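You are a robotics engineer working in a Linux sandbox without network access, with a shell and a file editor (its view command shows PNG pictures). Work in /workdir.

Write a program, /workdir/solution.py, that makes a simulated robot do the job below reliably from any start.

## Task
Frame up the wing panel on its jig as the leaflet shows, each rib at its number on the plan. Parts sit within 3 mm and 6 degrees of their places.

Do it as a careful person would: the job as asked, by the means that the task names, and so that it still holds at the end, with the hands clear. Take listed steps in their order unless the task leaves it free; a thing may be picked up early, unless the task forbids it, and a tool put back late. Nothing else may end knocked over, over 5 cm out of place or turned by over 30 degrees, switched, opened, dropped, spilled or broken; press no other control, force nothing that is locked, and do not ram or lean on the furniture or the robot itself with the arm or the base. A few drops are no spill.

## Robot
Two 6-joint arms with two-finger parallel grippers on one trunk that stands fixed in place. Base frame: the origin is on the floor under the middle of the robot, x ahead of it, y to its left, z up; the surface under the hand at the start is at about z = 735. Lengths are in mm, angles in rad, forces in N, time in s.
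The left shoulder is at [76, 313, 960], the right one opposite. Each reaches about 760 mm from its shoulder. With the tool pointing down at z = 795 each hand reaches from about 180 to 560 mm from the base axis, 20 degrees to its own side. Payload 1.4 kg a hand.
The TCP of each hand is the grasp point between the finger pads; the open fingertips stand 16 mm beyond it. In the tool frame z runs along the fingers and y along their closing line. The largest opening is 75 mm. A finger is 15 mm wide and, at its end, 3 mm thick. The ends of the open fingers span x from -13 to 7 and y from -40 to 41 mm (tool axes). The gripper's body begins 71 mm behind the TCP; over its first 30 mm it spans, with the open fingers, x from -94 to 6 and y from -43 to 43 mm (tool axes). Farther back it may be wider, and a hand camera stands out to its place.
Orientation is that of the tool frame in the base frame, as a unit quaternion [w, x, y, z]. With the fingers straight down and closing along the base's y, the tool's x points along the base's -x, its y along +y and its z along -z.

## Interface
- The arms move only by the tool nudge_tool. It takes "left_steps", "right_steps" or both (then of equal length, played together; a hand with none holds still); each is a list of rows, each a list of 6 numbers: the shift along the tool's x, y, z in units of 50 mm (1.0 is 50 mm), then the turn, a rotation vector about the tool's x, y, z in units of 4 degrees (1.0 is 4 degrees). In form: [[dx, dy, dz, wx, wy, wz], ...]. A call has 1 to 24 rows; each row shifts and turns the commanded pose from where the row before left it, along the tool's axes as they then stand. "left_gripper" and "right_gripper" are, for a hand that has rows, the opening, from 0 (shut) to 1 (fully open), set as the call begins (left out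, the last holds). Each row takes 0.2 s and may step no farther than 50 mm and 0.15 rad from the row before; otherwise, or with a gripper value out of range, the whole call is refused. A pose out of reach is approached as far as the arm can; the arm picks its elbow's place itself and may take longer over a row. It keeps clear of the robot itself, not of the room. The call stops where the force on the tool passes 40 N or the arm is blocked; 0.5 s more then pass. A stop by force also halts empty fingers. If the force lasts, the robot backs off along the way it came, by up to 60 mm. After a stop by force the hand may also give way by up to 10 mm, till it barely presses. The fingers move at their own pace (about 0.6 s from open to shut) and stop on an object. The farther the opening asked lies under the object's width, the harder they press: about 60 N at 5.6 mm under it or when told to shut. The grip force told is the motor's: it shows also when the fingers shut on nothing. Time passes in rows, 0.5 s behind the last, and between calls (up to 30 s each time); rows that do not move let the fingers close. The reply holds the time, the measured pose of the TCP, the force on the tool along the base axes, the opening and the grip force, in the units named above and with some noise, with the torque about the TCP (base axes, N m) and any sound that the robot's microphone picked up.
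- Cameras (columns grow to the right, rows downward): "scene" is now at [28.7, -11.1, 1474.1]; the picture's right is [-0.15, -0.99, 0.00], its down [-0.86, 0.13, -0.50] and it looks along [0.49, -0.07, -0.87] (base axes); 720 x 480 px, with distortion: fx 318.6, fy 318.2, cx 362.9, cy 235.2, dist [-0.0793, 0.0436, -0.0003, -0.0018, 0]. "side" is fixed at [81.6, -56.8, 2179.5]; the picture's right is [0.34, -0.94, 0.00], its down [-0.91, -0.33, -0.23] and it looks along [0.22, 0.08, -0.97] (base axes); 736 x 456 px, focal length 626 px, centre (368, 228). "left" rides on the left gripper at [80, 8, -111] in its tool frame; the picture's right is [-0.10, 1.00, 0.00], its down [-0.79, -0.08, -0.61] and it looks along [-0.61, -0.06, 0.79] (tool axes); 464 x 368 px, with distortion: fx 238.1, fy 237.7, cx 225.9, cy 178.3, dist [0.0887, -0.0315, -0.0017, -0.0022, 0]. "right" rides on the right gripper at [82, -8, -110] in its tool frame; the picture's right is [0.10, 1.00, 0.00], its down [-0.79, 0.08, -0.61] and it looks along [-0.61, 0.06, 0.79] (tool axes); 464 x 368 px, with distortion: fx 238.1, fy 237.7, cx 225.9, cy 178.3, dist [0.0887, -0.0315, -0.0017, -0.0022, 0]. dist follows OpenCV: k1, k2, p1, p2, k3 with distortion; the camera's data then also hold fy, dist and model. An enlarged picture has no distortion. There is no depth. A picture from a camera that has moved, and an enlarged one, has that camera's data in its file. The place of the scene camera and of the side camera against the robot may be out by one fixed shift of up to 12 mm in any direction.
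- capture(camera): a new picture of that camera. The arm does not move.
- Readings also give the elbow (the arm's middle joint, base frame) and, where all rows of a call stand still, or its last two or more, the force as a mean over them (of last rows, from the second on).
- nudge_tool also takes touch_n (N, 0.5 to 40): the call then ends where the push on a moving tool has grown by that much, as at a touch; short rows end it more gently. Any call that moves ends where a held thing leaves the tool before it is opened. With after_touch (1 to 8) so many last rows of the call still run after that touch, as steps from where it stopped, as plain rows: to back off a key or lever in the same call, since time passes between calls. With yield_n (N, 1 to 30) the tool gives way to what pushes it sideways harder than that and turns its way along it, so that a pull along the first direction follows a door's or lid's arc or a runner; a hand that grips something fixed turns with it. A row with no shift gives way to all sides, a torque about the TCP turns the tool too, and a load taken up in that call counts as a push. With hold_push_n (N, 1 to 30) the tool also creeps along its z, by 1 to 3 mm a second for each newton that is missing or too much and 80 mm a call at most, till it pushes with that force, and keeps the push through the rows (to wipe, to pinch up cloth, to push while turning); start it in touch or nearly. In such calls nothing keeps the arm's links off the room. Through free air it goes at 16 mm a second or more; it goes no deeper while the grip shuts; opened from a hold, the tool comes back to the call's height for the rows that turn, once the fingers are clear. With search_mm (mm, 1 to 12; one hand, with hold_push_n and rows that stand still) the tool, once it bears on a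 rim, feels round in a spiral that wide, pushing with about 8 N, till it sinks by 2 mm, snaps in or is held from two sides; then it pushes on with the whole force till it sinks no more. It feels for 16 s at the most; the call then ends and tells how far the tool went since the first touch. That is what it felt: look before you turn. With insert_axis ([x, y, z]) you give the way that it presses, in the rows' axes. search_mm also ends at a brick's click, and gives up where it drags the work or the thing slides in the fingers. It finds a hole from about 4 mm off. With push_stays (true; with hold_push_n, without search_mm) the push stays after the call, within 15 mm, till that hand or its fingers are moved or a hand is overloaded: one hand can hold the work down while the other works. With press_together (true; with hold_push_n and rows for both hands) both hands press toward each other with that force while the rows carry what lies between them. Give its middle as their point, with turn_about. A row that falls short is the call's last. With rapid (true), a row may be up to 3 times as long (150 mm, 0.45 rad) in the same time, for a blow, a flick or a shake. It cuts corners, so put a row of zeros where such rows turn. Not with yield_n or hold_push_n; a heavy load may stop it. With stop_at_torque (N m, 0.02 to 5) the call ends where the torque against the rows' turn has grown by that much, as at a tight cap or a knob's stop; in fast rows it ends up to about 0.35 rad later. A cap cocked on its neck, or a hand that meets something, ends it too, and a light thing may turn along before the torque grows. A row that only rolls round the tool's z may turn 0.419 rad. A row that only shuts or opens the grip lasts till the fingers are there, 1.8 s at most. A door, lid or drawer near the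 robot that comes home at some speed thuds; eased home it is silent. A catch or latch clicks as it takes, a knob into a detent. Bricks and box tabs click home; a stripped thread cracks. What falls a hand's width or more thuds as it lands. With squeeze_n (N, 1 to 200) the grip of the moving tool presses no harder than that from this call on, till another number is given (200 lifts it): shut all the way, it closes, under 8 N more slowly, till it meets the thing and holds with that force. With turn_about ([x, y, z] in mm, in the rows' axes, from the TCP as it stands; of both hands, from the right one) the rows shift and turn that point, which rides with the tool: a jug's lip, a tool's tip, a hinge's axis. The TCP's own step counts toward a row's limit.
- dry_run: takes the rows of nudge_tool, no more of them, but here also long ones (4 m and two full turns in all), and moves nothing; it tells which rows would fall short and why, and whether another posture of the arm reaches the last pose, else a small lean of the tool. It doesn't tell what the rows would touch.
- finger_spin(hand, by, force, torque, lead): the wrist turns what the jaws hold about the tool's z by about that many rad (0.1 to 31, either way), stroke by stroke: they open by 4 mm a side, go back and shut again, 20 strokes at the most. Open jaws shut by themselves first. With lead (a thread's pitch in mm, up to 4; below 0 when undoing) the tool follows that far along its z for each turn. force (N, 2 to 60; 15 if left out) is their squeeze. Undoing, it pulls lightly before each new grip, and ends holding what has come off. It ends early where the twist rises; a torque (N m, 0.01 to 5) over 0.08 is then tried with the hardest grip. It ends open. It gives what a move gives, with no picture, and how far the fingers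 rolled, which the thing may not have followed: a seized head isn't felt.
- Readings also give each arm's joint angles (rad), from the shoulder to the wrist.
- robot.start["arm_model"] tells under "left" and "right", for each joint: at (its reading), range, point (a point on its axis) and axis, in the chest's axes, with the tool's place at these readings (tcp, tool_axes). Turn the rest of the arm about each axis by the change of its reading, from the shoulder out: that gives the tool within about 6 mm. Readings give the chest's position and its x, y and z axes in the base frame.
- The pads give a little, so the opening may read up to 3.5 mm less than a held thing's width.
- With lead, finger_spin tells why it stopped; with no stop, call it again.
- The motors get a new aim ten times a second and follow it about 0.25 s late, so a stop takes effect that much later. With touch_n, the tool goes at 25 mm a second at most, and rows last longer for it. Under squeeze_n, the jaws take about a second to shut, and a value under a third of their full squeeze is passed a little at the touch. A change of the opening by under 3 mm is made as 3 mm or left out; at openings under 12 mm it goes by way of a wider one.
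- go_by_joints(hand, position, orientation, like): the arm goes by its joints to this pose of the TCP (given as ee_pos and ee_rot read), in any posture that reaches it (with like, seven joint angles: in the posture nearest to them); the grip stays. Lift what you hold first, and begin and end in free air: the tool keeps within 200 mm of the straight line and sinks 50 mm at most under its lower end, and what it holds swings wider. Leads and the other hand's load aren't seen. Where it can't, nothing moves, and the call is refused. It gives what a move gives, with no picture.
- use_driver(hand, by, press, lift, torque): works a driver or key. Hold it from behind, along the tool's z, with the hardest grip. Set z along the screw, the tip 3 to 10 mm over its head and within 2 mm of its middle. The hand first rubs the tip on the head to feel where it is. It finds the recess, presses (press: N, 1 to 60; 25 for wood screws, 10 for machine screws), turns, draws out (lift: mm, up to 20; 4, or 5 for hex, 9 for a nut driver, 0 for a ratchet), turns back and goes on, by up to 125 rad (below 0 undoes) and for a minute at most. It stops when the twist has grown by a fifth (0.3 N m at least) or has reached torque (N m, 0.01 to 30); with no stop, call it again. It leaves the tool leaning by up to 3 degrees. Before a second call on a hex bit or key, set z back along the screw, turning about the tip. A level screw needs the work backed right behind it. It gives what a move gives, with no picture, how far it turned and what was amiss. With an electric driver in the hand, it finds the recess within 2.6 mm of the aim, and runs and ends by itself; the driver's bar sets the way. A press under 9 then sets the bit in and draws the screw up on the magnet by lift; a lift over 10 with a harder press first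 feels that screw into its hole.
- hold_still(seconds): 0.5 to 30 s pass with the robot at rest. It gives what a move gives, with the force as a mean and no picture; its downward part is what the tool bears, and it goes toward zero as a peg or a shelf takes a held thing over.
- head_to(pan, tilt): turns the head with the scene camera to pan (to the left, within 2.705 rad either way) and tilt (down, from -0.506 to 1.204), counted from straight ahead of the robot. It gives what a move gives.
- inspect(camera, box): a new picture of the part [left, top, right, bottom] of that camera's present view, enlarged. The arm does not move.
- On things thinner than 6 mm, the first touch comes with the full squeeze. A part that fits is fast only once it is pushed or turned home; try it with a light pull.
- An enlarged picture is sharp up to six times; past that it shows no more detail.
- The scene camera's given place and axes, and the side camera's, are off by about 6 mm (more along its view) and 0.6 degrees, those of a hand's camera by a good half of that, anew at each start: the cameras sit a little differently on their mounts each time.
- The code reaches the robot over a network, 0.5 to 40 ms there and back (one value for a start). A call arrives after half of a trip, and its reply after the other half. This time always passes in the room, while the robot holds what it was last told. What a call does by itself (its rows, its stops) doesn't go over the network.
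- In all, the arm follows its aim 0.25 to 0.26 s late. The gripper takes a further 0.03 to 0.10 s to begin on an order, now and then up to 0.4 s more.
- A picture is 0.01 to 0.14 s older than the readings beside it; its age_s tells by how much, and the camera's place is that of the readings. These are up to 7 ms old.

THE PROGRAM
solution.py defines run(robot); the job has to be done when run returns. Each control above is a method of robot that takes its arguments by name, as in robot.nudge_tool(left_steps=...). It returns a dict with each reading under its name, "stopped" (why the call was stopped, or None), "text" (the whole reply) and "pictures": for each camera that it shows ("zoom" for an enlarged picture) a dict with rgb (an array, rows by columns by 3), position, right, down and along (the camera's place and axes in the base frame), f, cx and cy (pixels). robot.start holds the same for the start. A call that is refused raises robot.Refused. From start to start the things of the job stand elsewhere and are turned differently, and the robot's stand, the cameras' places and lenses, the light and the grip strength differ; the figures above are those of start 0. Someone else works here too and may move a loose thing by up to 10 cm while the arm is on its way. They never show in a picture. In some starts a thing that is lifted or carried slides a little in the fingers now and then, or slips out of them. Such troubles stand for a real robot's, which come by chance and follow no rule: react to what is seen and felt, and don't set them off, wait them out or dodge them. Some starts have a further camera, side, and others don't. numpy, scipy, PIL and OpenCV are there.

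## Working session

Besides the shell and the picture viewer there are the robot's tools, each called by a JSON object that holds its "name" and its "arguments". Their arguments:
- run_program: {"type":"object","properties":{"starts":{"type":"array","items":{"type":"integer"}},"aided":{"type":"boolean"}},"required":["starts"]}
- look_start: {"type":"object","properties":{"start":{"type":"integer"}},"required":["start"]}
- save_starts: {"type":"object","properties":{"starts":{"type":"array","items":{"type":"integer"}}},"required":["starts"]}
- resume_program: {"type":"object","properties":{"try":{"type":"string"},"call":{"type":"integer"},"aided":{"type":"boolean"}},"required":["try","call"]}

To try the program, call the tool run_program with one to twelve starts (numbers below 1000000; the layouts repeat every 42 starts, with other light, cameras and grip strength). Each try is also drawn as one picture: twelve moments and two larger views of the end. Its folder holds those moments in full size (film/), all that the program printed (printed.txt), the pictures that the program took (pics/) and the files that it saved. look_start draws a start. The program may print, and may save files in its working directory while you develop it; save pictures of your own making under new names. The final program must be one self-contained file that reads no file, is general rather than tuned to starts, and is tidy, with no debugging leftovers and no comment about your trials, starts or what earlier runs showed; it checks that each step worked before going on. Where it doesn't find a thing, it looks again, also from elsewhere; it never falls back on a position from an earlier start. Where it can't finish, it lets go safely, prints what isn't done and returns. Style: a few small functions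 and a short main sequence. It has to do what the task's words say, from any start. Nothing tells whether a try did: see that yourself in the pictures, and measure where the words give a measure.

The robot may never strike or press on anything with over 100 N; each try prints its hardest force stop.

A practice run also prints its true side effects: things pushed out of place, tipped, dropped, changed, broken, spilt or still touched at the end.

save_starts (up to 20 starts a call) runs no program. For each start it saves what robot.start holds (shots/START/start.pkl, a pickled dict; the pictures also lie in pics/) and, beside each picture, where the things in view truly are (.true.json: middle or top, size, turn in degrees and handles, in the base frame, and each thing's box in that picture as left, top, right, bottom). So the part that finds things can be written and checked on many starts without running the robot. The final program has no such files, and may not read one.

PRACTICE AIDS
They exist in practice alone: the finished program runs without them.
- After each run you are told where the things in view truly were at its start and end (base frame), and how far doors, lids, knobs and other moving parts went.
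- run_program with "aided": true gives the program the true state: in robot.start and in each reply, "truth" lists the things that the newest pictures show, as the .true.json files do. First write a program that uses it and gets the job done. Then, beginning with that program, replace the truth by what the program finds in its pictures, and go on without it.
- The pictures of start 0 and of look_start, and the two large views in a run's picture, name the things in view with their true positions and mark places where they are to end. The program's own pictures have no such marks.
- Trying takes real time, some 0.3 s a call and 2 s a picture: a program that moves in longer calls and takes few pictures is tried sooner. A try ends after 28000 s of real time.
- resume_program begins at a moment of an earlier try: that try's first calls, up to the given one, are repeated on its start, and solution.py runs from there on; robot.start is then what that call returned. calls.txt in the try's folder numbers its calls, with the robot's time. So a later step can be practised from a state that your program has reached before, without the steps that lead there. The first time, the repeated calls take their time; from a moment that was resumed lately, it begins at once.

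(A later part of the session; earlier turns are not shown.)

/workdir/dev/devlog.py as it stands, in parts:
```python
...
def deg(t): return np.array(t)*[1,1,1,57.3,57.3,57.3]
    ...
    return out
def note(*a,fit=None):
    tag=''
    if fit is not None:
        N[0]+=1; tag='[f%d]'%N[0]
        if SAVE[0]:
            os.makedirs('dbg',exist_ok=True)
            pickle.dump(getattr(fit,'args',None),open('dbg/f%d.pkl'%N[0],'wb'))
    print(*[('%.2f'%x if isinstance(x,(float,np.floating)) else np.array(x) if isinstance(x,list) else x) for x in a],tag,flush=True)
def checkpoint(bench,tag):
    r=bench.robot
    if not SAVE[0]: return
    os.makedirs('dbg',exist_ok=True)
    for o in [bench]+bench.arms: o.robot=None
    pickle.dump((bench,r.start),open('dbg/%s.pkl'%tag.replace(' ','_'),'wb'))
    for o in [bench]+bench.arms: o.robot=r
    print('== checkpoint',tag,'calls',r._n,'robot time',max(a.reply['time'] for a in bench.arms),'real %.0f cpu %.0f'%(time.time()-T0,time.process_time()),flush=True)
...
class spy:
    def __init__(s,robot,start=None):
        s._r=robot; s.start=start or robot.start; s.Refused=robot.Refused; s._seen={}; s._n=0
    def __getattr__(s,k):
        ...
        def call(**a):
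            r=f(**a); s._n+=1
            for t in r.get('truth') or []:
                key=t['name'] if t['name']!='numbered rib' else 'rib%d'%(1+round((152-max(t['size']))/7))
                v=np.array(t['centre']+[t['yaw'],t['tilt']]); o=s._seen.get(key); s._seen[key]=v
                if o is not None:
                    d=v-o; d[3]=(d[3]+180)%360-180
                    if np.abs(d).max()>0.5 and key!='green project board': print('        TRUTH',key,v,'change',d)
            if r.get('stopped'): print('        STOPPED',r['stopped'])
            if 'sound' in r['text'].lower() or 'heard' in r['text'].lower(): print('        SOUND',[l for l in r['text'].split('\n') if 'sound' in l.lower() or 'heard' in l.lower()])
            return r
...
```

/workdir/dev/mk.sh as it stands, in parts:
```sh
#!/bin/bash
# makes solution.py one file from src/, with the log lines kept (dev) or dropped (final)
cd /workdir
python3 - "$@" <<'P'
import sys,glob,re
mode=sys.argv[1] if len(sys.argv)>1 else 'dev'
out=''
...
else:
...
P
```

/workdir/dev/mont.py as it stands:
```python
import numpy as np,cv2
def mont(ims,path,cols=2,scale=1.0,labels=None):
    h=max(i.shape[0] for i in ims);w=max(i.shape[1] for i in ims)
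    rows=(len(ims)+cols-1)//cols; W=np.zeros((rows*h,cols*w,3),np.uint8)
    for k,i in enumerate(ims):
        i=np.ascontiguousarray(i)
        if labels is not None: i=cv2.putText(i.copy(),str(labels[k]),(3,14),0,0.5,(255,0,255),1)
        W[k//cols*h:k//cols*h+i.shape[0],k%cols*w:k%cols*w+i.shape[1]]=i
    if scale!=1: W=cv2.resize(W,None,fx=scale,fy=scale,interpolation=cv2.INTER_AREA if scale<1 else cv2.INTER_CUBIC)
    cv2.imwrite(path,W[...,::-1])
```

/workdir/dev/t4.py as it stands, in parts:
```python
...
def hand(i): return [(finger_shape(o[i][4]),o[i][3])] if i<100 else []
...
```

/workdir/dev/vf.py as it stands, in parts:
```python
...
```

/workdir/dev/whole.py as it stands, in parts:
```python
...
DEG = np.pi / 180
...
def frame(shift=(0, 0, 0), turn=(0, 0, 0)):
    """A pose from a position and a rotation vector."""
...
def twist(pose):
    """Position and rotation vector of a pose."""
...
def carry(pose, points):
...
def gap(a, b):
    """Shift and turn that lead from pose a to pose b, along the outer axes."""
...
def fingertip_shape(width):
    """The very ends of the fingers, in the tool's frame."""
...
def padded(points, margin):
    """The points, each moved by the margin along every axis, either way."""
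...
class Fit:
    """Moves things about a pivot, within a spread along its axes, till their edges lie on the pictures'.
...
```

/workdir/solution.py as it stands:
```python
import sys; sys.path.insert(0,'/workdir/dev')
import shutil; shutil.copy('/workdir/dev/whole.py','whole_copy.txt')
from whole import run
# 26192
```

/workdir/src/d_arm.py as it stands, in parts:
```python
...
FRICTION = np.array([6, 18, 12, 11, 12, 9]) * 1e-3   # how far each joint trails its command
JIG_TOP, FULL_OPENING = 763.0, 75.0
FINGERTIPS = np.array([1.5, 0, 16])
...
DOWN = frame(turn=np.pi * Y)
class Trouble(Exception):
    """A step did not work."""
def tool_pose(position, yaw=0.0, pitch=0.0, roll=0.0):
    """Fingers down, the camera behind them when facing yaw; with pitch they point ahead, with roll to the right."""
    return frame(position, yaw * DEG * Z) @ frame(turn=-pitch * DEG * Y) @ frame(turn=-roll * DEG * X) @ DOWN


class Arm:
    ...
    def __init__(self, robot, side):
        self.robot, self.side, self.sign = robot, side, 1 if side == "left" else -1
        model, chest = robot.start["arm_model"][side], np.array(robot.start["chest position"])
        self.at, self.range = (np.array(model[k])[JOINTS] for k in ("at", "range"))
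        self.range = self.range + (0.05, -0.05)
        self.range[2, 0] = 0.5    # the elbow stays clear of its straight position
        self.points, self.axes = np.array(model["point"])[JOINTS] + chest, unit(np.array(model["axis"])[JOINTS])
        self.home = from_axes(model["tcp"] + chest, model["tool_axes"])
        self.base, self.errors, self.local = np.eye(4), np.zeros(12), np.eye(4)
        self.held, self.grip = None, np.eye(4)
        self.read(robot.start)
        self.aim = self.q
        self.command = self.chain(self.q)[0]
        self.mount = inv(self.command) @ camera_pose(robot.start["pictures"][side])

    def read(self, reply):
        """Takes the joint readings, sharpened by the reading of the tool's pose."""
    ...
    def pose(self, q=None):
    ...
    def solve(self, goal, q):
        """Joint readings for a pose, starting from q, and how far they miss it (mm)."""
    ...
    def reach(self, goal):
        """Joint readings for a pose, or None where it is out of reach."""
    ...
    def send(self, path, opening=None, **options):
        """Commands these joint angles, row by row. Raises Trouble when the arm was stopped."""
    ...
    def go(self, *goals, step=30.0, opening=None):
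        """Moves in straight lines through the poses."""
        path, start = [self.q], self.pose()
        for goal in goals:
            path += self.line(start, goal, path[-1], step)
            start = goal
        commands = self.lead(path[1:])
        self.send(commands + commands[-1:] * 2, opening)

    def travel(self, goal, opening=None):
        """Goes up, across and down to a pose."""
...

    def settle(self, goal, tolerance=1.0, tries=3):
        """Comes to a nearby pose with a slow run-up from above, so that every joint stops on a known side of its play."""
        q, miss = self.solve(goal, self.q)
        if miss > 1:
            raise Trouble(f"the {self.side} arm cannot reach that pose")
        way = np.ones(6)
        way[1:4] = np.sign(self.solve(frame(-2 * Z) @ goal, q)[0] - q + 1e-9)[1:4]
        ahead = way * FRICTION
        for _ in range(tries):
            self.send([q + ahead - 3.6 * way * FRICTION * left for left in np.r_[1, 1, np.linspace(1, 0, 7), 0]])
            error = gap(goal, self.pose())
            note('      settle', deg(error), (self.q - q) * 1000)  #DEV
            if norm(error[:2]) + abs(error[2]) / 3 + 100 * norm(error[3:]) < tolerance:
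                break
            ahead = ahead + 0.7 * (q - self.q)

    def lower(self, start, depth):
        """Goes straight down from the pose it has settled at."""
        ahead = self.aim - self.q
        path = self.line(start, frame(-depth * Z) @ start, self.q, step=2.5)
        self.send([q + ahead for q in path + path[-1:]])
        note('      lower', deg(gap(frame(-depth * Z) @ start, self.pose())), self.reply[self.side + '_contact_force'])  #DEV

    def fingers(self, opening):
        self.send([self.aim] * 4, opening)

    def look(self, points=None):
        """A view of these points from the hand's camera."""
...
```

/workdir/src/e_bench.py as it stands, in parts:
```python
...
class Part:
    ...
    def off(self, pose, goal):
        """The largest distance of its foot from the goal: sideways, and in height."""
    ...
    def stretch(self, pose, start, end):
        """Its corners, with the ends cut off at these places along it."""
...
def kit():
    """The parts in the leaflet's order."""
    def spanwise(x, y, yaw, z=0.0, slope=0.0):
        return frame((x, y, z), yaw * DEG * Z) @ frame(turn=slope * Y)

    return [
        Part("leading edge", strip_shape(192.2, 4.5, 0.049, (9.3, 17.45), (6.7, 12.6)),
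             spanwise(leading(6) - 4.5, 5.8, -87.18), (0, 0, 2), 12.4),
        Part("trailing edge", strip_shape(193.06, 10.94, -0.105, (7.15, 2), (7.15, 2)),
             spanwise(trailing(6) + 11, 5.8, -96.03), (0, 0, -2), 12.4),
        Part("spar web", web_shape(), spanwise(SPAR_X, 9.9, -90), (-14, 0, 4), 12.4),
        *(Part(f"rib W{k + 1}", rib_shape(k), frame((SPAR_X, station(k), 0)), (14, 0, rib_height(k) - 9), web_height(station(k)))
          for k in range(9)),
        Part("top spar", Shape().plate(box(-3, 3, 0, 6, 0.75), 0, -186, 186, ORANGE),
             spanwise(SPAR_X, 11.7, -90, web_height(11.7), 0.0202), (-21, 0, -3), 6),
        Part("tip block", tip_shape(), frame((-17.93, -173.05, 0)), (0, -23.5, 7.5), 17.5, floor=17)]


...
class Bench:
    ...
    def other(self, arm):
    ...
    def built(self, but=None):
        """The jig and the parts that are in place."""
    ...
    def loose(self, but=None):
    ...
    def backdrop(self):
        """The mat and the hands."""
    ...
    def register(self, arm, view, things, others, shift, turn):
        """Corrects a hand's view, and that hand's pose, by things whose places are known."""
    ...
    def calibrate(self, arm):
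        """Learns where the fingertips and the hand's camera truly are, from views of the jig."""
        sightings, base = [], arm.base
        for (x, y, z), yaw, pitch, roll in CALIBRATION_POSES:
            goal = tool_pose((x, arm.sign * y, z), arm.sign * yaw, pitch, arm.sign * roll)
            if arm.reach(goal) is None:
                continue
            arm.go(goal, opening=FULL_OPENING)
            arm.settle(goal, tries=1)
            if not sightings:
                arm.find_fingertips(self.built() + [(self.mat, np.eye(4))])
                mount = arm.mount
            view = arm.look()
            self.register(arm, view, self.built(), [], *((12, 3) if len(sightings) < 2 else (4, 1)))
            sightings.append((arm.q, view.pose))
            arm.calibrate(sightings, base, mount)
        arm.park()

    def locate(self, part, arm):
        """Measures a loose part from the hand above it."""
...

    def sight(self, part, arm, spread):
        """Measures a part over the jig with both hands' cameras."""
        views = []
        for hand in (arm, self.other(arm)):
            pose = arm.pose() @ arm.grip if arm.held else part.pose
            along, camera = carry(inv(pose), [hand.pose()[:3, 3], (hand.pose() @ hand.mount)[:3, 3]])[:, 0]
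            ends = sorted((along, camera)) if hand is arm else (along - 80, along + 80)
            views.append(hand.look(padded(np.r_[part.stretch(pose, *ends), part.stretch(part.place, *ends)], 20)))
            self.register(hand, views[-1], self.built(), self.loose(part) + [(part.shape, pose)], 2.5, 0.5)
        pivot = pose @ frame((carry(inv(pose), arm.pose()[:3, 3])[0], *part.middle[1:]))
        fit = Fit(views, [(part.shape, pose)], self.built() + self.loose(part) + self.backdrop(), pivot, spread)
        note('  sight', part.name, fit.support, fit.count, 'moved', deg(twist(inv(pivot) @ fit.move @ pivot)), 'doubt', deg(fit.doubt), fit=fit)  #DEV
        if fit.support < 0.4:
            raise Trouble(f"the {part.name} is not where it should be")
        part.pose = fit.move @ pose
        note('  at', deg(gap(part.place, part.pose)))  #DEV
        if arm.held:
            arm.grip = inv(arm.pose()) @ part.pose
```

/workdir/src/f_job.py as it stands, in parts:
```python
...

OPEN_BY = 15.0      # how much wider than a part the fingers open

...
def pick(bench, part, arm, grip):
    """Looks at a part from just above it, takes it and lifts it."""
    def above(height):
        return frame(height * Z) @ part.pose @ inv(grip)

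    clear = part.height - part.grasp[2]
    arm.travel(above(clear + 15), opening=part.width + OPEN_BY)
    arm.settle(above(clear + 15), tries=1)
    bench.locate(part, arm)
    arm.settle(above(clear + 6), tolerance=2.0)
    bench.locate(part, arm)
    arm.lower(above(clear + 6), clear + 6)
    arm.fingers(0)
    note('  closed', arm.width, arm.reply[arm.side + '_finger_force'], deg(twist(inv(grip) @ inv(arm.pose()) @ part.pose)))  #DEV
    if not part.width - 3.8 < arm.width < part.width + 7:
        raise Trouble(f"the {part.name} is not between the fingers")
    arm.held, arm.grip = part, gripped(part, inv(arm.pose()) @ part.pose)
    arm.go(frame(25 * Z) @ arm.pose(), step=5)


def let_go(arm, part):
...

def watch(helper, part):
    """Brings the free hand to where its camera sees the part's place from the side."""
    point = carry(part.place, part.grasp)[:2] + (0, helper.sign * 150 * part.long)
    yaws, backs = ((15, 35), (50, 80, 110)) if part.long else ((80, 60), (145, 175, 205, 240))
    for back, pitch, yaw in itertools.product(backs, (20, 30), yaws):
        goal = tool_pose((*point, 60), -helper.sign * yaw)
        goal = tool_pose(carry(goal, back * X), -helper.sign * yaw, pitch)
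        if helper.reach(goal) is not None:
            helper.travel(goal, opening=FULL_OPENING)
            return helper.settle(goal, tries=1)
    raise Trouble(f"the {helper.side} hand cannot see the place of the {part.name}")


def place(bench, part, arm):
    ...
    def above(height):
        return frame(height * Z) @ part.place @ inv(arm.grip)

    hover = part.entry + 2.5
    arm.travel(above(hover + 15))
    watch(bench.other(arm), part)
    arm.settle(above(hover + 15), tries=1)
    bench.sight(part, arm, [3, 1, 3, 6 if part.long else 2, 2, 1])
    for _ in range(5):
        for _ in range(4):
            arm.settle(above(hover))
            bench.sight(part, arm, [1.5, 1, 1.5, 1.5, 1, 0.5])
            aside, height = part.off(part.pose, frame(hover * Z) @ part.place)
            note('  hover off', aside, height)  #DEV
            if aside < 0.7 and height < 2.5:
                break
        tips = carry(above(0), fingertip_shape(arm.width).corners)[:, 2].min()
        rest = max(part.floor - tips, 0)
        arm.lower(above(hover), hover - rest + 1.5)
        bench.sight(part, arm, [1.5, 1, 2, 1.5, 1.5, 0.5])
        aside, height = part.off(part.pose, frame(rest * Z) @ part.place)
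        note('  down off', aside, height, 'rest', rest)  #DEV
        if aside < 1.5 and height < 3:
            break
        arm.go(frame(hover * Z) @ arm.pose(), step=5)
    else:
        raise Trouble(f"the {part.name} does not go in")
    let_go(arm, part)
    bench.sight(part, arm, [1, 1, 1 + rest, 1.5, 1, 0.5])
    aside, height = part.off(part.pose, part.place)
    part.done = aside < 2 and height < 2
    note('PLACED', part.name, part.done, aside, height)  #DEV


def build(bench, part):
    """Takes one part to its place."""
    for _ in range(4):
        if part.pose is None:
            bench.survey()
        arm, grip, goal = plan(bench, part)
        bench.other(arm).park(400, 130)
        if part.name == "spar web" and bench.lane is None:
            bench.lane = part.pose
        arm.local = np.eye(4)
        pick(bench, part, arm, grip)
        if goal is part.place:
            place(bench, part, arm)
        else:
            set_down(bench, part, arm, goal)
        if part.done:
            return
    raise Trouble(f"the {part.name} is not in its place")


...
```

```bash
cd /workdir; python3 - <<'E'
p='src/d_arm.py'; s=open(p).read()
s=s.replace("frame(turn=-pitch * DEG * Y) @ frame(turn=-roll * DEG * X) @ DOWN","frame(turn=-roll * DEG * X) @ frame(turn=-pitch * DEG * Y) @ DOWN")
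a=s.index("    def settle("); b=s.index("    def lower(")
s=s[:a]+'''    def settle(self, goal, tolerance=np.inf):
        """Comes to a nearby pose with a slow run-up from above, so that every joint stops on a known side of its play.

        The joints stick and slip, so it tries again till the fingertips, or the foot of what they hold, are close enough.
        """
        q, miss = self.solve(goal, self.q)
        if miss > 1:
            raise Trouble(f"the {self.side} arm cannot reach that pose")
        way = np.ones(6)
        way[1:4] = np.sign(self.solve(frame(-2 * Z) @ goal, q)[0] - q + 1e-9)[1:4]
        if norm(q - self.q) > 0.3 or (way != self.way).any():
            self.runs = 0
        if not self.runs:
            self.way, self.ahead = way, way * FRICTION
        points = carry(self.grip, self.held.foot) if self.held else [FINGERTIPS]
        for attempt in range(16):
            self.send([q + self.ahead - 3.6 * way * FRICTION * left for left in np.r_[1, 1, np.linspace(1, 0, 7), 0]])
            self.runs += 1
            self.ahead = self.ahead + max(0.8 / self.runs, 0.25) * (q - self.q)
            error = norm((carry(self.pose(), points) - carry(goal, points)) * (1, 1, 0.3), axis=1).max()
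            if error < tolerance * (1 + attempt / 16):
                break
        note('      settle', attempt + 1, error, deg(gap(goal, self.pose())))  #DEV

'''+s[b:]
s=s.replace('''        self.held, self.grip = None, np.eye(4)
''','''        self.held, self.grip = None, np.eye(4)
        self.way, self.ahead, self.runs = np.ones(6), FRICTION, 0
''')
s=s.replace('''        path, start = [self.q], self.pose()
        for goal in goals:''','''        path, start = [self.q], self.pose()
        if norm(gap(start, goals[-1])[:3]) > 60:
            self.runs = 0
        for goal in goals:''')
s=s.replace("if norm(q - self.q) > 0.3 or (way != self.way).any():\n            self.runs = 0\n        if not self.runs:\n            self.way, self.ahead = way, way * FRICTION","if not self.runs or (way != self.way).any():\n            self.way, self.ahead, self.runs = way, way * FRICTION, 0")
open(p,'w').write(s)
for p in ('src/e_bench.py','src/f_job.py'):
    s=open(p).read(); s=s.replace(", tries=1)",")"); open(p,'w').write(s)
p='src/f_job.py'; s=open(p).read()
a=s.index("    for _ in range(5):\n        for _ in range(4):"); b=s.index("    else:\n        raise Trouble(f\"the {part.name} does not go in")
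s=s[:a]+'''    for _ in range(6):
        arm.settle(above(hover), 1.5)
        bench.sight(part, arm, [1.5, 1, 1.5, 1.5, 1, 0.5])
        arm.settle(above(hover), 0.6)
        tips = carry(above(0), fingertip_shape(arm.width).corners)[:, 2].min()
        rest = max(part.floor - tips, 0)
        arm.lower(above(hover), hover - rest + 4)
        bench.sight(part, arm, [1.5, 1, 2, 1.5, 1.5, 0.5])
        aside, height = part.off(part.pose, frame(rest * Z) @ part.place)
        note('  down off', aside, height, 'rest', rest)  #DEV
        if aside < 1.5 and height < 3:
            break
        arm.go(frame(hover * Z) @ arm.pose(), step=5)
'''+s[b:]
open(p,'w').write(s)
E
cat dev/t11.py; dev/mk.sh
```

```text
from vf import *
class R: start=pickle.load(open('../shots/0/start.pkl','rb'))
import json
L=set()
for d in glob.glob('../shots/*'):
    for t in json.load(open(d+'/pics/000_scene.true.json'))['things']:
        if t['name']=='wing jig': L.add((t['centre'][0],t['centre'][1]))
print(sorted(L))
A=[Arm(R,s) for s in ('left','right')]; K=kit()
for jx,jy in ((393,-20),(443,-20),(443,30),(443,80),(493,30),(493,-20),(493,-70)):
    for a in A: a.base=frame((-jx,-jy,-763))
    for part,x in ((K[0],187),(K[1],141)):
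        out=[]
        for off in (0,50,100):
          for pitch in (5,20,33):
            best=None
            for roll in range(0,50,3):
                for a in A:
                    g=tool_pose((x+4,6+a.sign*off,20),-a.sign*90,pitch,-a.sign*roll)@frame(-FINGERTIPS)
                    q=a.reach(g)
                    if q is not None: best=(roll,a.side[0]); break
                if best: break
            out.append('%2d%s'%best if best else '---')
          out.append('|')
        print(jx,jy,part.name[:2],*out)
print(A[0].range)
```

```bash
cd /workdir/dev; python3 t11.py; cd ..; dev/mk.sh
```

```text
[(393.0, -120.0), (393.0, -70.0), (393.0, 80.0), (443.0, -120.0), (443.0, -70.0), (443.0, -20.0), (443.0, 30.0), (493.0, -70.0), (493.0, -20.0), (493.0, 30.0)]
393 -20 le 24r 15r  9l | 15r  9r  3r | 12r  6l  3l |
393 -20 tr 12r  3r  0l |  6r  0l  0l |  0r  0l  0l |
443 -20 le 36r 24r 21l | 27r 21r 15r | 21r 15r 12r |
443 -20 tr 24r 15r  9r | 18r  9r  6l | 12r  6r  3l |
443 30 le 30l 24l 18l | 24l 18l 15l | 21l 15l 12l |
443 30 tr 21l 12l  6l | 15l  9l  3l |  9l  6l  3l |
443 80 le 24l 18l 15l | 21l 15l 12l | 15l 12l 12l |
443 80 tr 15l  9l  3l |  9l  6l  3l |  6l  3l  0l |
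493 30 le 45l 36l 30l | 36l 30l 27l | 30l 27l 24l |
493 30 tr 33l 24l 18l | 27l 18l 15l | 21l 15l 12l |
493 -20 le 48r 39r 33r | 39r 33r 27r | 33r 27r 24r |
493 -20 tr 36r 27r 21r | 27r 21r 18l | 24r 18l 15l |
493 -70 le 39r 33r 27r | 33r 27r 24r | 30r 24r 24r |
493 -70 tr 27r 21r 18r | 24r 18r 15r | 18r 15r 12r |
[[-2.53  2.97]
 [-1.49  2.01]
 [ 0.5   3.  ]
 [-1.49  1.49]
 [ 0.08  3.06]
 [-2.01  2.01]]
```

{"name": "run_program", "arguments": {"starts": [0], "aided": true}}

```text
start 0: the program crashed; ended at 322 s after 154 calls; force stops 0; side effects: none; picture: runs/024_start0/film.png
truly, at the start (base frame, mm): wing jig middle [443.0, -20.0, 761.0], turned -90.0 degrees; leading edge strip middle [630.0, -14.0, 767.0], turned -93.0 degrees; trailing edge strip middle [584.0, -14.0, 762.0], turned -84.0 degrees; slotted spar web middle [309.0, -10.0, 756.0], turned -90.0 degrees; numbered rib middle [411.0, -365.0, 759.0], turned -180.0 degrees; numbered rib middle [411.0, 332.0, 759.0], turned 180.0 degrees; numbered rib middle [523.0, -362.0, 758.0], turned 180.0 degrees; numbered rib middle [523.0, 334.0, 758.0], turned 180.0 degrees; numbered rib middle [355.0, -360.0, 758.0], turned -180.0 degrees; numbered rib middle [355.0, 337.0, 757.0], turned -180.0 degrees; numbered rib middle [467.0, -357.0, 757.0], turned 180.0 degrees; numbered rib middle [467.0, 339.0, 756.0], turned 180.0 degrees; numbered rib middle [579.0, 340.0, 756.0], turned 180.0 degrees; top spar middle [277.0, -20.0, 762.0], turned -90.0 degrees; wing tip block middle [586.0, -334.0, 753.0], turned -4.0 degrees; carbon arm middle [199.0, 684.0, 952.0], turned 3.0 degrees
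truly, at the end (base frame, mm): wing jig middle [443.0, -20.0, 761.0], turned -90.0 degrees; leading edge strip middle [363.0, -13.0, 771.0], turned -90.0 degrees; trailing edge strip middle [608.0, -13.0, 762.0], turned -83.0 degrees; slotted spar web middle [309.0, -10.0, 756.0], turned -90.0 degrees; numbered rib middle [411.0, -365.0, 759.0], turned 180.0 degrees; numbered rib middle [411.0, 332.0, 759.0], turned 180.0 degrees; numbered rib middle [523.0, -362.0, 758.0], turned 180.0 degrees; numbered rib middle [523.0, 334.0, 758.0], turned 180.0 degrees; numbered rib middle [355.0, -360.0, 758.0], turned 180.0 degrees; numbered rib middle [355.0, 337.0, 757.0], turned 180.0 degrees; numbered rib middle [467.0, -357.0, 757.0], turned 180.0 degrees; numbered rib middle [467.0, 339.0, 756.0], turned 180.0 degrees; numbered rib middle [579.0, 340.0, 756.0], turned 180.0 degrees; top spar middle [277.0, -20.0, 762.0], turned -90.0 degrees; wing tip block middle [586.0, -334.0, 753.0], turned -4.0 degrees; green project board middle [455.0, -20.0, 747.0], turned -90.0 degrees
 0.07] 
        TRUTH leading edge strip [362. -14. 772. -90.   2.] change [  0.   1. -14.   0.   1.]
      lower [-0.13  0.38  4.25  0.25 -0.73  0.23] [-0.5 -0.1  5.9] 
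   register 0.85 119 [ 0.68  0.14 -0.13  0.02 -0.17 -0.14] [f50]
   register 0.84 685 [ 0.64 -1.01 -0.2   0.05 -0.05  0.06] [f51]
  sight leading edge 0.88 92 moved [-0.07 -0.18 -0.47  0.93 -0.13 -0.  ] doubt [0.11 0.13 0.27 0.68 0.15 0.14] [f52]
  at [ 0.28  0.53 -0.06  0.2  -1.45  0.22] 
  down off 1.02 0.58 rest 0 
        TRUTH leading edge strip [363. -13. 771. -90.   0.] change [ 1.  1. -1.  0. -2.]
   register 0.84 116 [-0.9  -0.12  1.45  0.4   0.09 -0.02] [f53]
   register 0.84 683 [ 0.11 -0.31 -0.05  0.03  0.05 -0.01] [f54]
  sight leading edge 0.81 103 moved [-0.18 -0.02  0.3   0.51  0.04 -0.19] doubt [0.1  0.08 0.28 0.53 0.13 0.09] [f55]
  at [ 0.31  0.72  0.25  0.26 -1.95  0.03] 
PLACED leading edge True 0.73 0.96 
== checkpoint trailing edge calls 145 robot time 298.5 real 494 cpu 49
plan trailing edge 32.00 right [   7.46   -1.49   12.16  -50.58    8.95 -170.75] [ 60.86   5.8    0.    -0.    -0.   -96.04] 
      settle 1 3.64 [-3.28  1.57  2.36 -0.43  0.07 -0.24] 
   register 0.80 914 [ 2.75 -0.21 -0.95  0.07 -0.05  0.12] [f56]
  locate 0.90 115 [ 0.66 -0.13  0.09  0.03 -0.   -0.05] doubt [1.5  0.07 0.25 0.2  0.09 0.06] [f57]
      settle 2 1.47 [-1.1   0.84 -1.98 -0.33  0.05 -0.01] 
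   register 0.80 824 [ 0.7  -0.2   0.06  0.01 -0.04  0.05] [f58]
  locate 0.90 119 [ 0.36 -0.11  0.02  0.01  0.02 -0.03] doubt [1.58 0.06 0.23 0.2  0.09 0.05] [f59]
      lower [ 1.7   1.08  4.8  -0.1  -0.44 -0.16] [ 0.4 -0.1  2.7] 
        TRUTH trailing edge strip [608. -13. 762. -83.   0.] change [24.  1.  0.  1.  0.]
  closed 0.00 45.50 [ 2.67 -0.97 -2.97 -0.36 -0.42  0.01] 
Traceback (most recent call last):
  File "/workdir/dev/whole.py", line 1110, in run
    finish(bench)
    ~~~~~~^^^^^^^
  File "/workdir/dev/whole.py", line 1117, in finish
    build(bench, part)
    ~~~~~^^^^^^^^^^^^^
  File "/workdir/dev/whole.py", line 1093, in build
    pick(bench, part, arm, grip)
    ~~~~^^^^^^^^^^^^^^^^^^^^^^^^
  File "/workdir/dev/whole.py", line 1017, in pick
    raise Trouble(f"the {part.name} is not between the fingers")
whole.Trouble: the trailing edge is not between the fingers
```

```bash
cd /workdir; grep -v "^ \[" runs/024_start0/printed.txt | sed -n '/calibrated/,$p' | cut -c1-170 | head -100; grep -A8 calibrated runs/024_start0/printed.txt | tail -9
```

```text
calibrated [-8.31  3.18  8.9  28.3  37.52 58.91  0.    0.33 -0.72  0.    0.   -0.  ] [ 0.31 -0.13  0.09  0.13 -0.   -0.06 -0.34  0.06  0.1 ] 
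      settle 1 0.72 [-0.56  0.44  0.39  0.06 -0.08 -0.19] 
   register 0.84 865 [-0.34  0.49  0.19  0.03  0.06 -0.  ] [f9]
calibrated [-8.16  4.22  8.29 28.01 37.67 58.97  0.   -0.15 -1.05  0.   -0.   -0.  ] [ 0.28 -0.11  0.11  0.14  0.   -0.06 -0.35  0.12  0.09] 
      settle 1 2.02 [ 0.76 -1.68  1.56 -0.29 -0.4   0.04] 
fingertips 0.86 [ 0.69 -2.98  6.11 -0.    0.    0.  ] [f10]
   register 0.85 1886 [-8.91  9.52  2.65  3.9   1.82 -0.71] [f11]
      settle 1 0.42 [-0.35 -0.13  0.35 -0.15  0.04  0.01] 
   register 0.84 1235 [ 1.09 -1.46 -0.54 -0.2   0.15 -0.  ] [f12]
      settle 1 1.83 [-0.5  -1.62 -1.72 -0.19  0.18 -0.02] 
   register 0.83 878 [-0.6  -0.34  0.27 -0.02  0.37  0.15] [f13]
      settle 1 0.47 [-0.26  0.23  0.97  0.14 -0.04  0.32] 
   register 0.81 1260 [ 0.    0.17  0.06 -0.03 -0.3  -0.29] [f14]
      settle 1 1.20 [-1.07 -0.33  1.13 -0.38 -0.01 -0.08] 
   register 0.81 895 [-0.22 -1.    0.44  0.15  0.32 -0.16] [f15]
      settle 1 1.23 [-0.51 -1.07 -0.23 -0.25 -0.2   0.  ] 
   register 0.89 1086 [ 0.21  1.2   0.32 -0.14  0.16  0.19] [f16]
calibrated [ -8.77  12.3    6.39  42.64 -38.77 -26.95   0.    -0.22  -5.02  -0.     0.     0.  ] [ 1.49 -0.16  0.13 -0.43 -0.2   0.76  0.27  0.28 -0.29] 
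      settle 1 0.21 [ 0.07  0.09 -0.62 -0.28 -0.07  0.02] 
   register 0.84 720 [ 0.12  0.03  0.41  0.02 -0.13 -0.09] [f17]
calibrated [ -8.99  12.45   6.12  42.25 -39.17 -27.68  -0.    -0.73  -4.97  -0.     0.     0.  ] [ 1.47 -0.16  0.1  -0.45 -0.21  0.76  0.34  0.36 -0.23] 
== checkpoint leading edge calls 63 robot time 142.2 real 193 cpu 36
plan leading edge 68.00 right [   7.46   -4.4    15.54  -49.12   26.26 -165.82] [-80.     5.8    0.     0.     0.   -87.19] 
      settle 1 1.65 [-0.    1.14  3.96 -0.06 -0.23  0.13] 
   register 0.76 771 [ 2.94  0.67 -0.57  0.18  0.09  0.25] [f18]
  locate 0.85 121 [-0.57 -0.19 -0.04  0.12  0.02 -0.09] doubt [1.64 0.1  0.28 0.2  0.09 0.07] [f19]
      settle 2 1.75 [ 1.38 -0.59  2.5   0.06 -0.31 -0.06] 
   register 0.78 739 [-0.08  0.24 -0.21  0.01  0.02 -0.07] [f20]
  locate 0.87 127 [-0.43  0.09 -0.15  0.18  0.02  0.07] doubt [1.7  0.09 0.28 0.19 0.09 0.06] [f21]
      lower [-1.47 -1.5  -5.18 -0.3   0.41 -0.16] [ 0.7 -0.9  2.3] 
        TRUTH leading edge strip [626. -14. 768. -93.  20.] change [-4.  0.  1.  0. 20.]
  closed 8.20 59.70 [-1.25  0.64  4.6   0.16  0.15  0.19] 
        TRUTH leading edge strip [622. -16. 776. -93.  19.] change [-4. -2.  8.  0. -1.]
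        TRUTH leading edge strip [363. -17. 799. -90.   1.] change [-259.   -1.   23.    3.  -18.]
        TRUTH leading edge strip [363. -17. 798. -90.   1.] change [ 0.  0. -1.  0.  0.]
      settle 1 2.49 [-1.7   1.59 -0.87  0.43  0.37 -0.15] 
        TRUTH leading edge strip [365. -15. 801. -90.   1.] change [2. 2. 3. 0. 0.]
      settle 1 1.17 [-0.31 -0.61 -0.62 -0.32  0.03 -0.19] 
   register 0.82 841 [-2.68 -1.08 -0.04  0.05 -0.22 -0.34] [f22]
   register 0.82 724 [-0.41 -1.05  0.68 -0.15 -0.02 -0.04] [f23]
  sight leading edge 0.67 86 moved [ 0.67 -0.13  0.43  3.72  0.02 -0.24] doubt [0.07 0.15 0.29 0.98 0.13 0.1 ] [f24]
  at [ 3.66 -1.35 28.79 -0.11 -4.08 -0.5 ] 
        TRUTH leading edge strip [361. -14. 787. -90.   3.] change [ -4.   1. -14.   0.   2.]
        TRUTH leading edge strip [361. -13. 787. -89.   3.] change [0. 1. 0. 1. 0.]
        TRUTH leading edge strip [362. -14. 786. -90.   3.] change [ 1. -1. -1. -1.  0.]
      settle 3 0.88 [-0.53 -0.43 -1.68 -0.04  0.   -0.02] 
   register 0.81 732 [-0.55  0.23 -0.39 -0.03 -0.01  0.07] [f25]
        TRUTH leading edge strip [363. -14. 786. -90.   3.] change [1. 0. 0. 0. 0.]
   register 0.79 741 [-0.2  -0.83 -0.34  0.1  -0.01  0.02] [f26]
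  sight leading edge 0.70 98 moved [-0.32  0.46  0.81 -1.93 -0.3  -0.01] doubt [0.08 0.13 0.26 0.62 0.12 0.09] [f27]
  at [ 0.22 -0.33 14.41 -0.41  1.99 -0.07] 
        TRUTH leading edge strip [362. -15. 785. -89.   1.] change [-1. -1. -1.  1. -2.]
        TRUTH leading edge strip [362. -14. 786. -90.   1.] change [ 0.  1.  1. -1.  0.]
        TRUTH leading edge strip [361. -14. 786. -90.   1.] change [-1.  0.  0.  0.  0.]
        TRUTH leading edge strip [362. -14. 787. -90.   1.] change [1. 0. 1. 0. 0.]
      settle 5 0.65 [ 0.02  0.51  0.76  0.03 -0.13 -0.06] 
        TRUTH leading edge strip [362. -13. 778. -90.   1.] change [ 0.  1. -9.  0.  0.]
      lower [ 0.53  0.64  4.67 -0.05  0.05 -0.16] [-1.  -1.4  7.3] 
   register 0.82 731 [ 0.32  0.51 -0.02  0.08 -0.03 -0.04] [f28]
   register 0.80 724 [-0.54 -1.03 -0.6   0.19  0.04  0.12] [f29]
  sight leading edge 0.73 101 moved [ 0.24  0.45 -0.61  0.31 -0.44 -0.46] doubt [0.09 0.14 0.27 0.7  0.12 0.1 ] [f30]
  at [ 0.87  0.38  6.38 -0.55 -0.34 -0.64] 
  down off 3.00 2.21 rest 6.09 
        TRUTH leading edge strip [361. -14. 788. -90.   1.] change [-1. -1. 10.  0.  0.]
        TRUTH leading edge strip [362. -13. 787. -89.   2.] change [ 1.  1. -1.  1.  1.]
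      settle 1 1.23 [ 0.46  0.81  0.47 -0.   -0.05  0.13] 
   register 0.83 757 [-0.12 -0.66  0.14 -0.09  0.11  0.03] [f31]
   register 0.80 739 [ 0.2  -0.25 -0.04  0.05 -0.04  0.01] [f32]
  sight leading edge 0.65 88 moved [-0.2   0.41 -0.02 -0.58 -0.27 -0.39] doubt [0.1  0.17 0.28 0.76 0.13 0.13] [f33]
  at [ 0.66  0.99 14.85 -0.22  0.59 -0.16] 
        TRUTH leading edge strip [360. -15. 786. -89.   2.] change [-2. -2. -1.  0.  0.]
        TRUTH leading edge strip [363. -13. 788. -89.   1.] change [ 3.  2.  2.  0. -1.]
        TRUTH leading edge strip [361. -13. 788. -89.   1.] change [-2.  0.  0.  0.  0.]
        TRUTH leading edge strip [360. -13. 788. -89.   1.] change [-1.  0.  0.  0.  0.]
        TRUTH leading edge strip [360. -14. 786. -89.   1.] change [ 0. -1. -2.  0.  0.]
        TRUTH leading edge strip [360. -13. 788. -89.   1.] change [0. 1. 2. 0. 0.]
        TRUTH leading edge strip [360. -13. 788. -89.   2.] change [0. 0. 0. 0. 1.]
        TRUTH leading edge strip [360. -14. 787. -89.   1.] change [ 0. -1. -1.  0. -1.]
        TRUTH leading edge strip [360. -14. 788. -89.   1.] change [0. 0. 1. 0. 0.]
        TRUTH leading edge strip [361. -13. 787. -89.   1.] change [ 1.  1. -1.  0.  0.]
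        TRUTH leading edge strip [361. -13. 788. -89.   1.] change [0. 0. 1. 0. 0.]
        TRUTH leading edge strip [361. -13. 787. -89.   1.] change [ 0.  0. -1.  0.  0.]
      settle 12 0.97 [-0.59  0.64  0.36 -0.04  0.1  -0.03] 
        TRUTH leading edge strip [360. -13. 779. -89.   2.] change [-1.  0. -8.  0.  1.]
      lower [-1.2   0.51  4.9   0.13  0.11 -0.18] [ 0.7 -2.5  6.1] 
   register 0.81 709 [-0.3   0.37  0.01 -0.03 -0.04 -0.02] [f34]
   register 0.80 726 [-0.42 -1.34 -0.39  0.19  0.05  0.09] [f35]
  sight leading edge 0.68 98 moved [ 0.32 -0.13 -0.3   0.22  0.13  0.17] doubt [0.1  0.14 0.27 0.67 0.12 0.1 ] [f36]
  at [-0.94  0.44  6.47  0.3  -0.13 -0.03] 
  down off 1.05 2.08 rest 5.39 
        TRUTH leading edge strip [360. -13. 777. -89.   2.] change [ 0.  0. -2.  0.  0.]
   register 0.80 736 [ 0.86 -1.46  0.34  0.09  0.08  0.15] [f37]
   register 0.82 750 [-0.1  -0.13 -0.04  0.02  0.01  0.  ] [f38]
  sight leading edge 0.71 167 moved [-0.57 -1.48  0.06  3.56  1.29  0.96] doubt [0.12 0.09 0.33 0.64 0.13 0.06] [f39]
  at [-2.08  1.15  6.77  1.77 -3.62  0.92] 
PLACED leading edge False 5.34 12.27 
plan leading edge 0.00 left [ 0.1   0.   18.07  0.   -5.    0.  ] [-80.     5.8    0.     0.     0.   -87.19] 
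      settle 1 0.88 [-0.62 -0.07  1.9  -0.3   0.12 -0.39] 
   register 0.84 1080 [-0.8   0.25  0.21  0.04  0.07  0.17] [f40]
  locate 0.88 92 [ 0.04  0.13  0.1   0.09 -0.01 -0.03] doubt [2.   0.08 0.3  0.2  0.1  0.07] [f41]
calibrated [ -8.99  12.45   6.12  42.25 -39.17 -27.68  -0.    -0.73  -4.97  -0.     0.     0.  ] [ 1.47 -0.16  0.1  -0.45 -0.21  0.76  0.34  0.36 -0.23] 
 [[ 0.06  0.1   0.28 -0.1   0.17 -0.43]
 [-0.25  0.28  0.2   0.12  0.07 -0.15]
 [-0.4  -0.17 -0.07  0.45  0.    0.42]
 [-0.02  0.1   0.15 -0.99 -0.66 -0.04]
 [ 0.19 -0.4  -0.62 -0.59  0.53  0.86]
 [ 0.69 -0.14  0.26  0.12 -0.75 -0.23]
 [-0.09  0.19 -0.2   0.01 -0.33 -0.1 ]] 
== checkpoint leading edge calls 63 robot time 142.2 real 193 cpu 36
```

```bash
cd /workdir/dev; python3 vf.py 024 r58 59 r55 s1.2 c2
```

```text
59 0.90 119 [ 0.35 -0.11  0.02  0.01  0.02 -0.03]
```

View /workdir/pics/m.png

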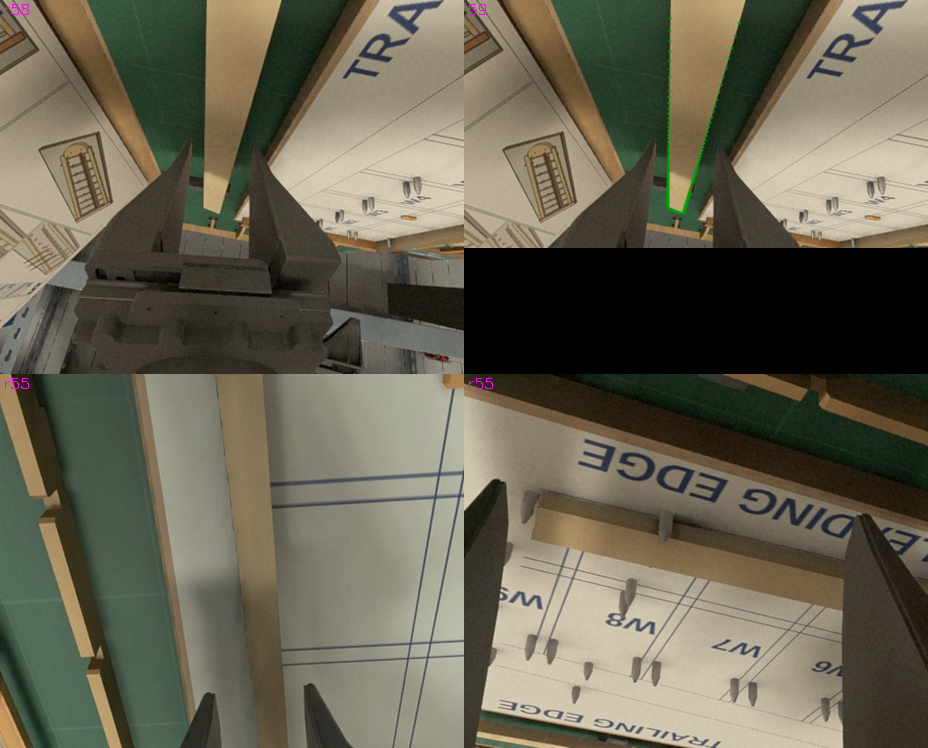

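```bash
cd /workdir/dev; python3 vf.py 024 36 39 s1.4 c2
```

```text
36 0.69 93 [ 0.32 -0.15 -0.17  0.68 -0.02  0.03]
39 0.75 174 [-0.25 -1.52 -0.14  3.3   1.37  0.95]
```

View /workdir/pics/m.png

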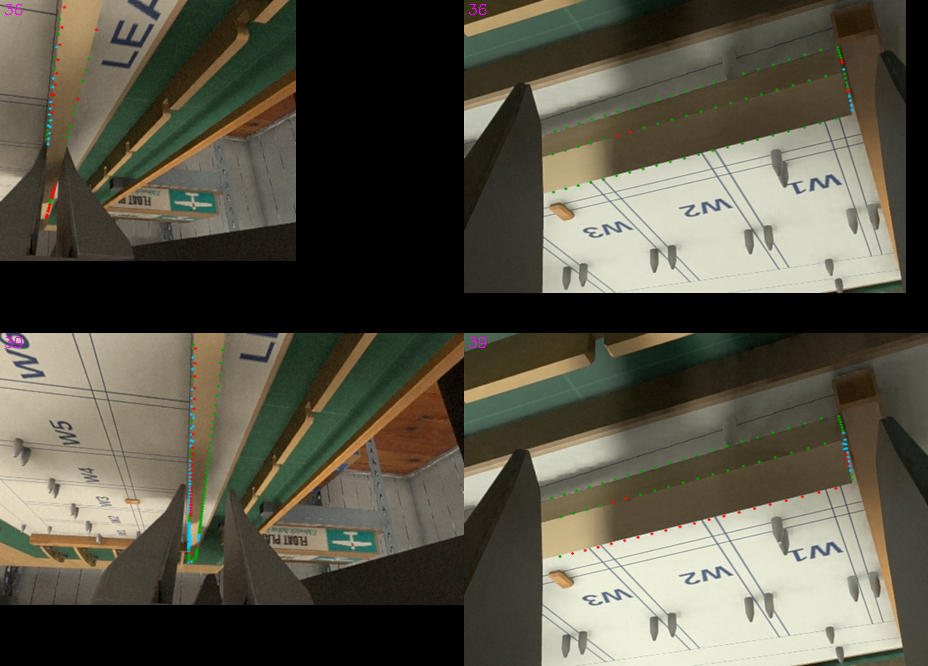

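```bash
cd /workdir; python3 - <<'E'
p='src/d_arm.py'; s=open(p).read()
s=s.replace('''        points = carry(self.grip, self.held.foot) if self.held else [FINGERTIPS]
''','''        points, weight = (carry(self.grip, self.held.foot), (1, 1, 0.3)) if self.held else ([FINGERTIPS], (0.7, 0.7, 1))
''').replace("carry(goal, points)) * (1, 1, 0.3), axis=1)","carry(goal, points)) * weight, axis=1)")
s=s.replace('''    def fingers(self, opening):
        self.send([self.aim] * 4, opening)
''','''    def relax(self):
        """Takes the strain off the joints, so that they stop creeping."""
        self.send([self.q])

    def fingers(self, opening):
        self.send([self.q] * 4, opening)
''')
open(p,'w').write(s)

p='src/e_bench.py'; s=open(p).read()
a=s.index("    def sight(")
s=s[:a]+'''    def close_up(self, hand, part, pose, start, end):
        """A hand's view of a stretch of a part and of its place."""
        view = hand.look(padded(np.r_[part.stretch(pose, start, end), part.stretch(part.place, start, end)], 20))
        self.register(hand, view, self.built(), self.loose(part) + [(part.shape, pose)], 2.5, 0.5)
        return view

    def sight(self, part, arm, stations, spread):
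        """Measures a part over the jig from the hand that brought it, and from the other one at its stations."""
        arm.relax()
        pose, helper = arm.pose() @ arm.grip if arm.held else part.pose, self.other(arm)
        tips, camera = carry(inv(pose), [arm.pose()[:3, 3], (arm.pose() @ arm.mount)[:3, 3]])[:, 0]
        views = [self.close_up(arm, part, pose, *sorted((tips, camera)))]
        pose = arm.pose() @ arm.grip if arm.held else pose
        for station in sorted(stations, key=lambda station: norm(station - helper.pose())):
            if norm(station - helper.pose()) > 15:
                helper.travel(station, opening=FULL_OPENING)
            along = np.clip(carry(inv(pose), station[:3, 3])[0], -130, 130) if part.long else part.middle[0]
            views.append(self.close_up(helper, part, pose, along - 80, along + 80))
        pivot = pose @ frame((tips, *part.middle[1:]))
        fit = Fit(views, [(part.shape, pose)], self.built() + self.loose(part) + self.backdrop(), pivot, spread)
        note('  sight', part.name, fit.support, fit.count, 'moved', deg(twist(inv(pivot) @ fit.move @ pivot)), 'doubt', deg(fit.doubt), fit=fit)  #DEV
        if fit.support < 0.4:
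            raise Trouble(f"the {part.name} is not where it should be")
        part.pose = fit.move @ pose
        note('  at', deg(gap(part.place, part.pose)), truth=True)  #DEV
        if arm.held:
            arm.grip = inv(arm.pose()) @ part.pose
'''
s=s.replace("(0, 0, 2), 12.4","(0, 0, 3), 12.4")
open(p,'w').write(s)

p='src/f_job.py'; s=open(p).read()
s=s.replace("OPEN_BY = 15.0","OPEN_BY = 20.0")
a=s.index("    clear = part.height - part.grasp[2]"); b=s.index("    arm.fingers(0)")
s=s[:a]+'''    clear = part.height - part.grasp[2] + 12
    arm.travel(above(clear), opening=part.width + OPEN_BY)
    arm.settle(above(clear))
    bench.locate(part, arm)
    arm.go(above(8), step=8)
    arm.settle(above(0), 1.3)
'''+s[b:]
a=s.index("def watch("); b=s.index("def build(")
s=s[:a]+'''def station(helper, point, yaws, backs):
    """A pose from which the free hand's camera sees a point of the jig."""
    for back, pitch, yaw in itertools.product(backs, (20, 30), yaws):
        goal = tool_pose((*point[:2], 60), -helper.sign * yaw)
        goal = tool_pose(carry(goal, back * X), -helper.sign * yaw, pitch)
        if helper.reach(goal) is not None:
            return goal
    raise Trouble(f"the {helper.side} hand cannot see the jig")


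def stations(helper, part):
    """Where the free hand looks at a part's place from: its side, and for a long one also its end."""
    if not part.long:
        return [station(helper, carry(part.place, part.grasp), (80, 60), (145, 175, 205, 240))]
    point = carry(part.place, -helper.sign * 160 * X)
    return [station(helper, point, (15, 35), (50, 80, 110)), station(helper, point, (90, 75, 60), (50, 80))]


def place(bench, part, arm):
    """Lines a held part up just above its place, lowers it, and lets go once it is down."""
    def above(height):
        return frame(height * Z) @ part.place @ inv(arm.grip)

    hover, posts = part.entry + 2.5, stations(bench.other(arm), part)
    arm.travel(above(hover + 12))
    for attempt in range(6):
        arm.settle(above(hover + (4 if attempt else 10)), 2.5)
        bench.sight(part, arm, posts, [3, 1, 3, 6 if part.long else 2, 2, 1] if not attempt else [1, 1, 1, 2, 1, 0.5])
        arm.settle(above(hover), 0.6)
        tips = carry(above(0), fingertip_shape(arm.width).corners)[:, 2].min()
        rest = max(part.floor - tips, 0)
        arm.lower(above(hover), hover - rest + 4)
        bench.sight(part, arm, posts, [1.5, 1, 2, 1.5, 1.5, 0.5])
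        aside, height = part.off(part.pose, frame(rest * Z) @ part.place)
        note('  down off', aside, height, 'rest', rest)  #DEV
        if aside < 1.5 and height < 3:
            break
        arm.go(frame(hover * Z) @ arm.pose(), step=5)
    else:
        raise Trouble(f"the {part.name} does not go in")
    let_go(arm, part)
    bench.sight(part, arm, posts, [1, 1, 1 + rest, 1.5, 1, 0.5])
    aside, height = part.off(part.pose, part.place)
    part.done = aside < 2 and height < 2
    note('PLACED', part.name, part.done, aside, height)  #DEV


'''+s[b:]
s=s.replace("def station(helper","def viewpoint(helper").replace("[station(helper","[viewpoint(helper").replace(", station(helper",", viewpoint(helper").replace("def stations(","def viewpoints(").replace(", stations(bench",", viewpoints(bench")
open(p,'w').write(s)
p='src/e_bench.py'; s=open(p).read()
a=s.index("    def sight(")
s=s[:a]+s[a:].replace("stations","viewpoints").replace("station","viewpoint")
open(p,'w').write(s)

p='dev/devlog.py'; s=open(p).read()
s=s.replace("def note(*a,fit=None):\n    tag=''","CUR=[None]; SEEN={}\ndef note(*a,fit=None,truth=False):\n    tag=''\n    if truth and CUR[0] in SEEN and 'wing jig' in SEEN: tag='true '+str(SEEN[CUR[0]]-SEEN['wing jig']*[1,1,0,0,0]-[0,0,763,0,0])")
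s=s.replace("    r=bench.robot\n    if not","    r=bench.robot\n    CUR[0]={'leading edge':'leading edge strip','trailing edge':'trailing edge strip','spar web':'slotted spar web','tip block':'wing tip block'}.get(tag,tag.replace('rib W','rib'))\n    if not")
s=s.replace("s._seen={}","s._seen=SEEN").replace("and key!='green project board'","and key not in ('green project board',CUR[0])")
open(p,'w').write(s)
E
dev/mk.sh resume 024_start0 leading_edge
```

```text
(no output)
```

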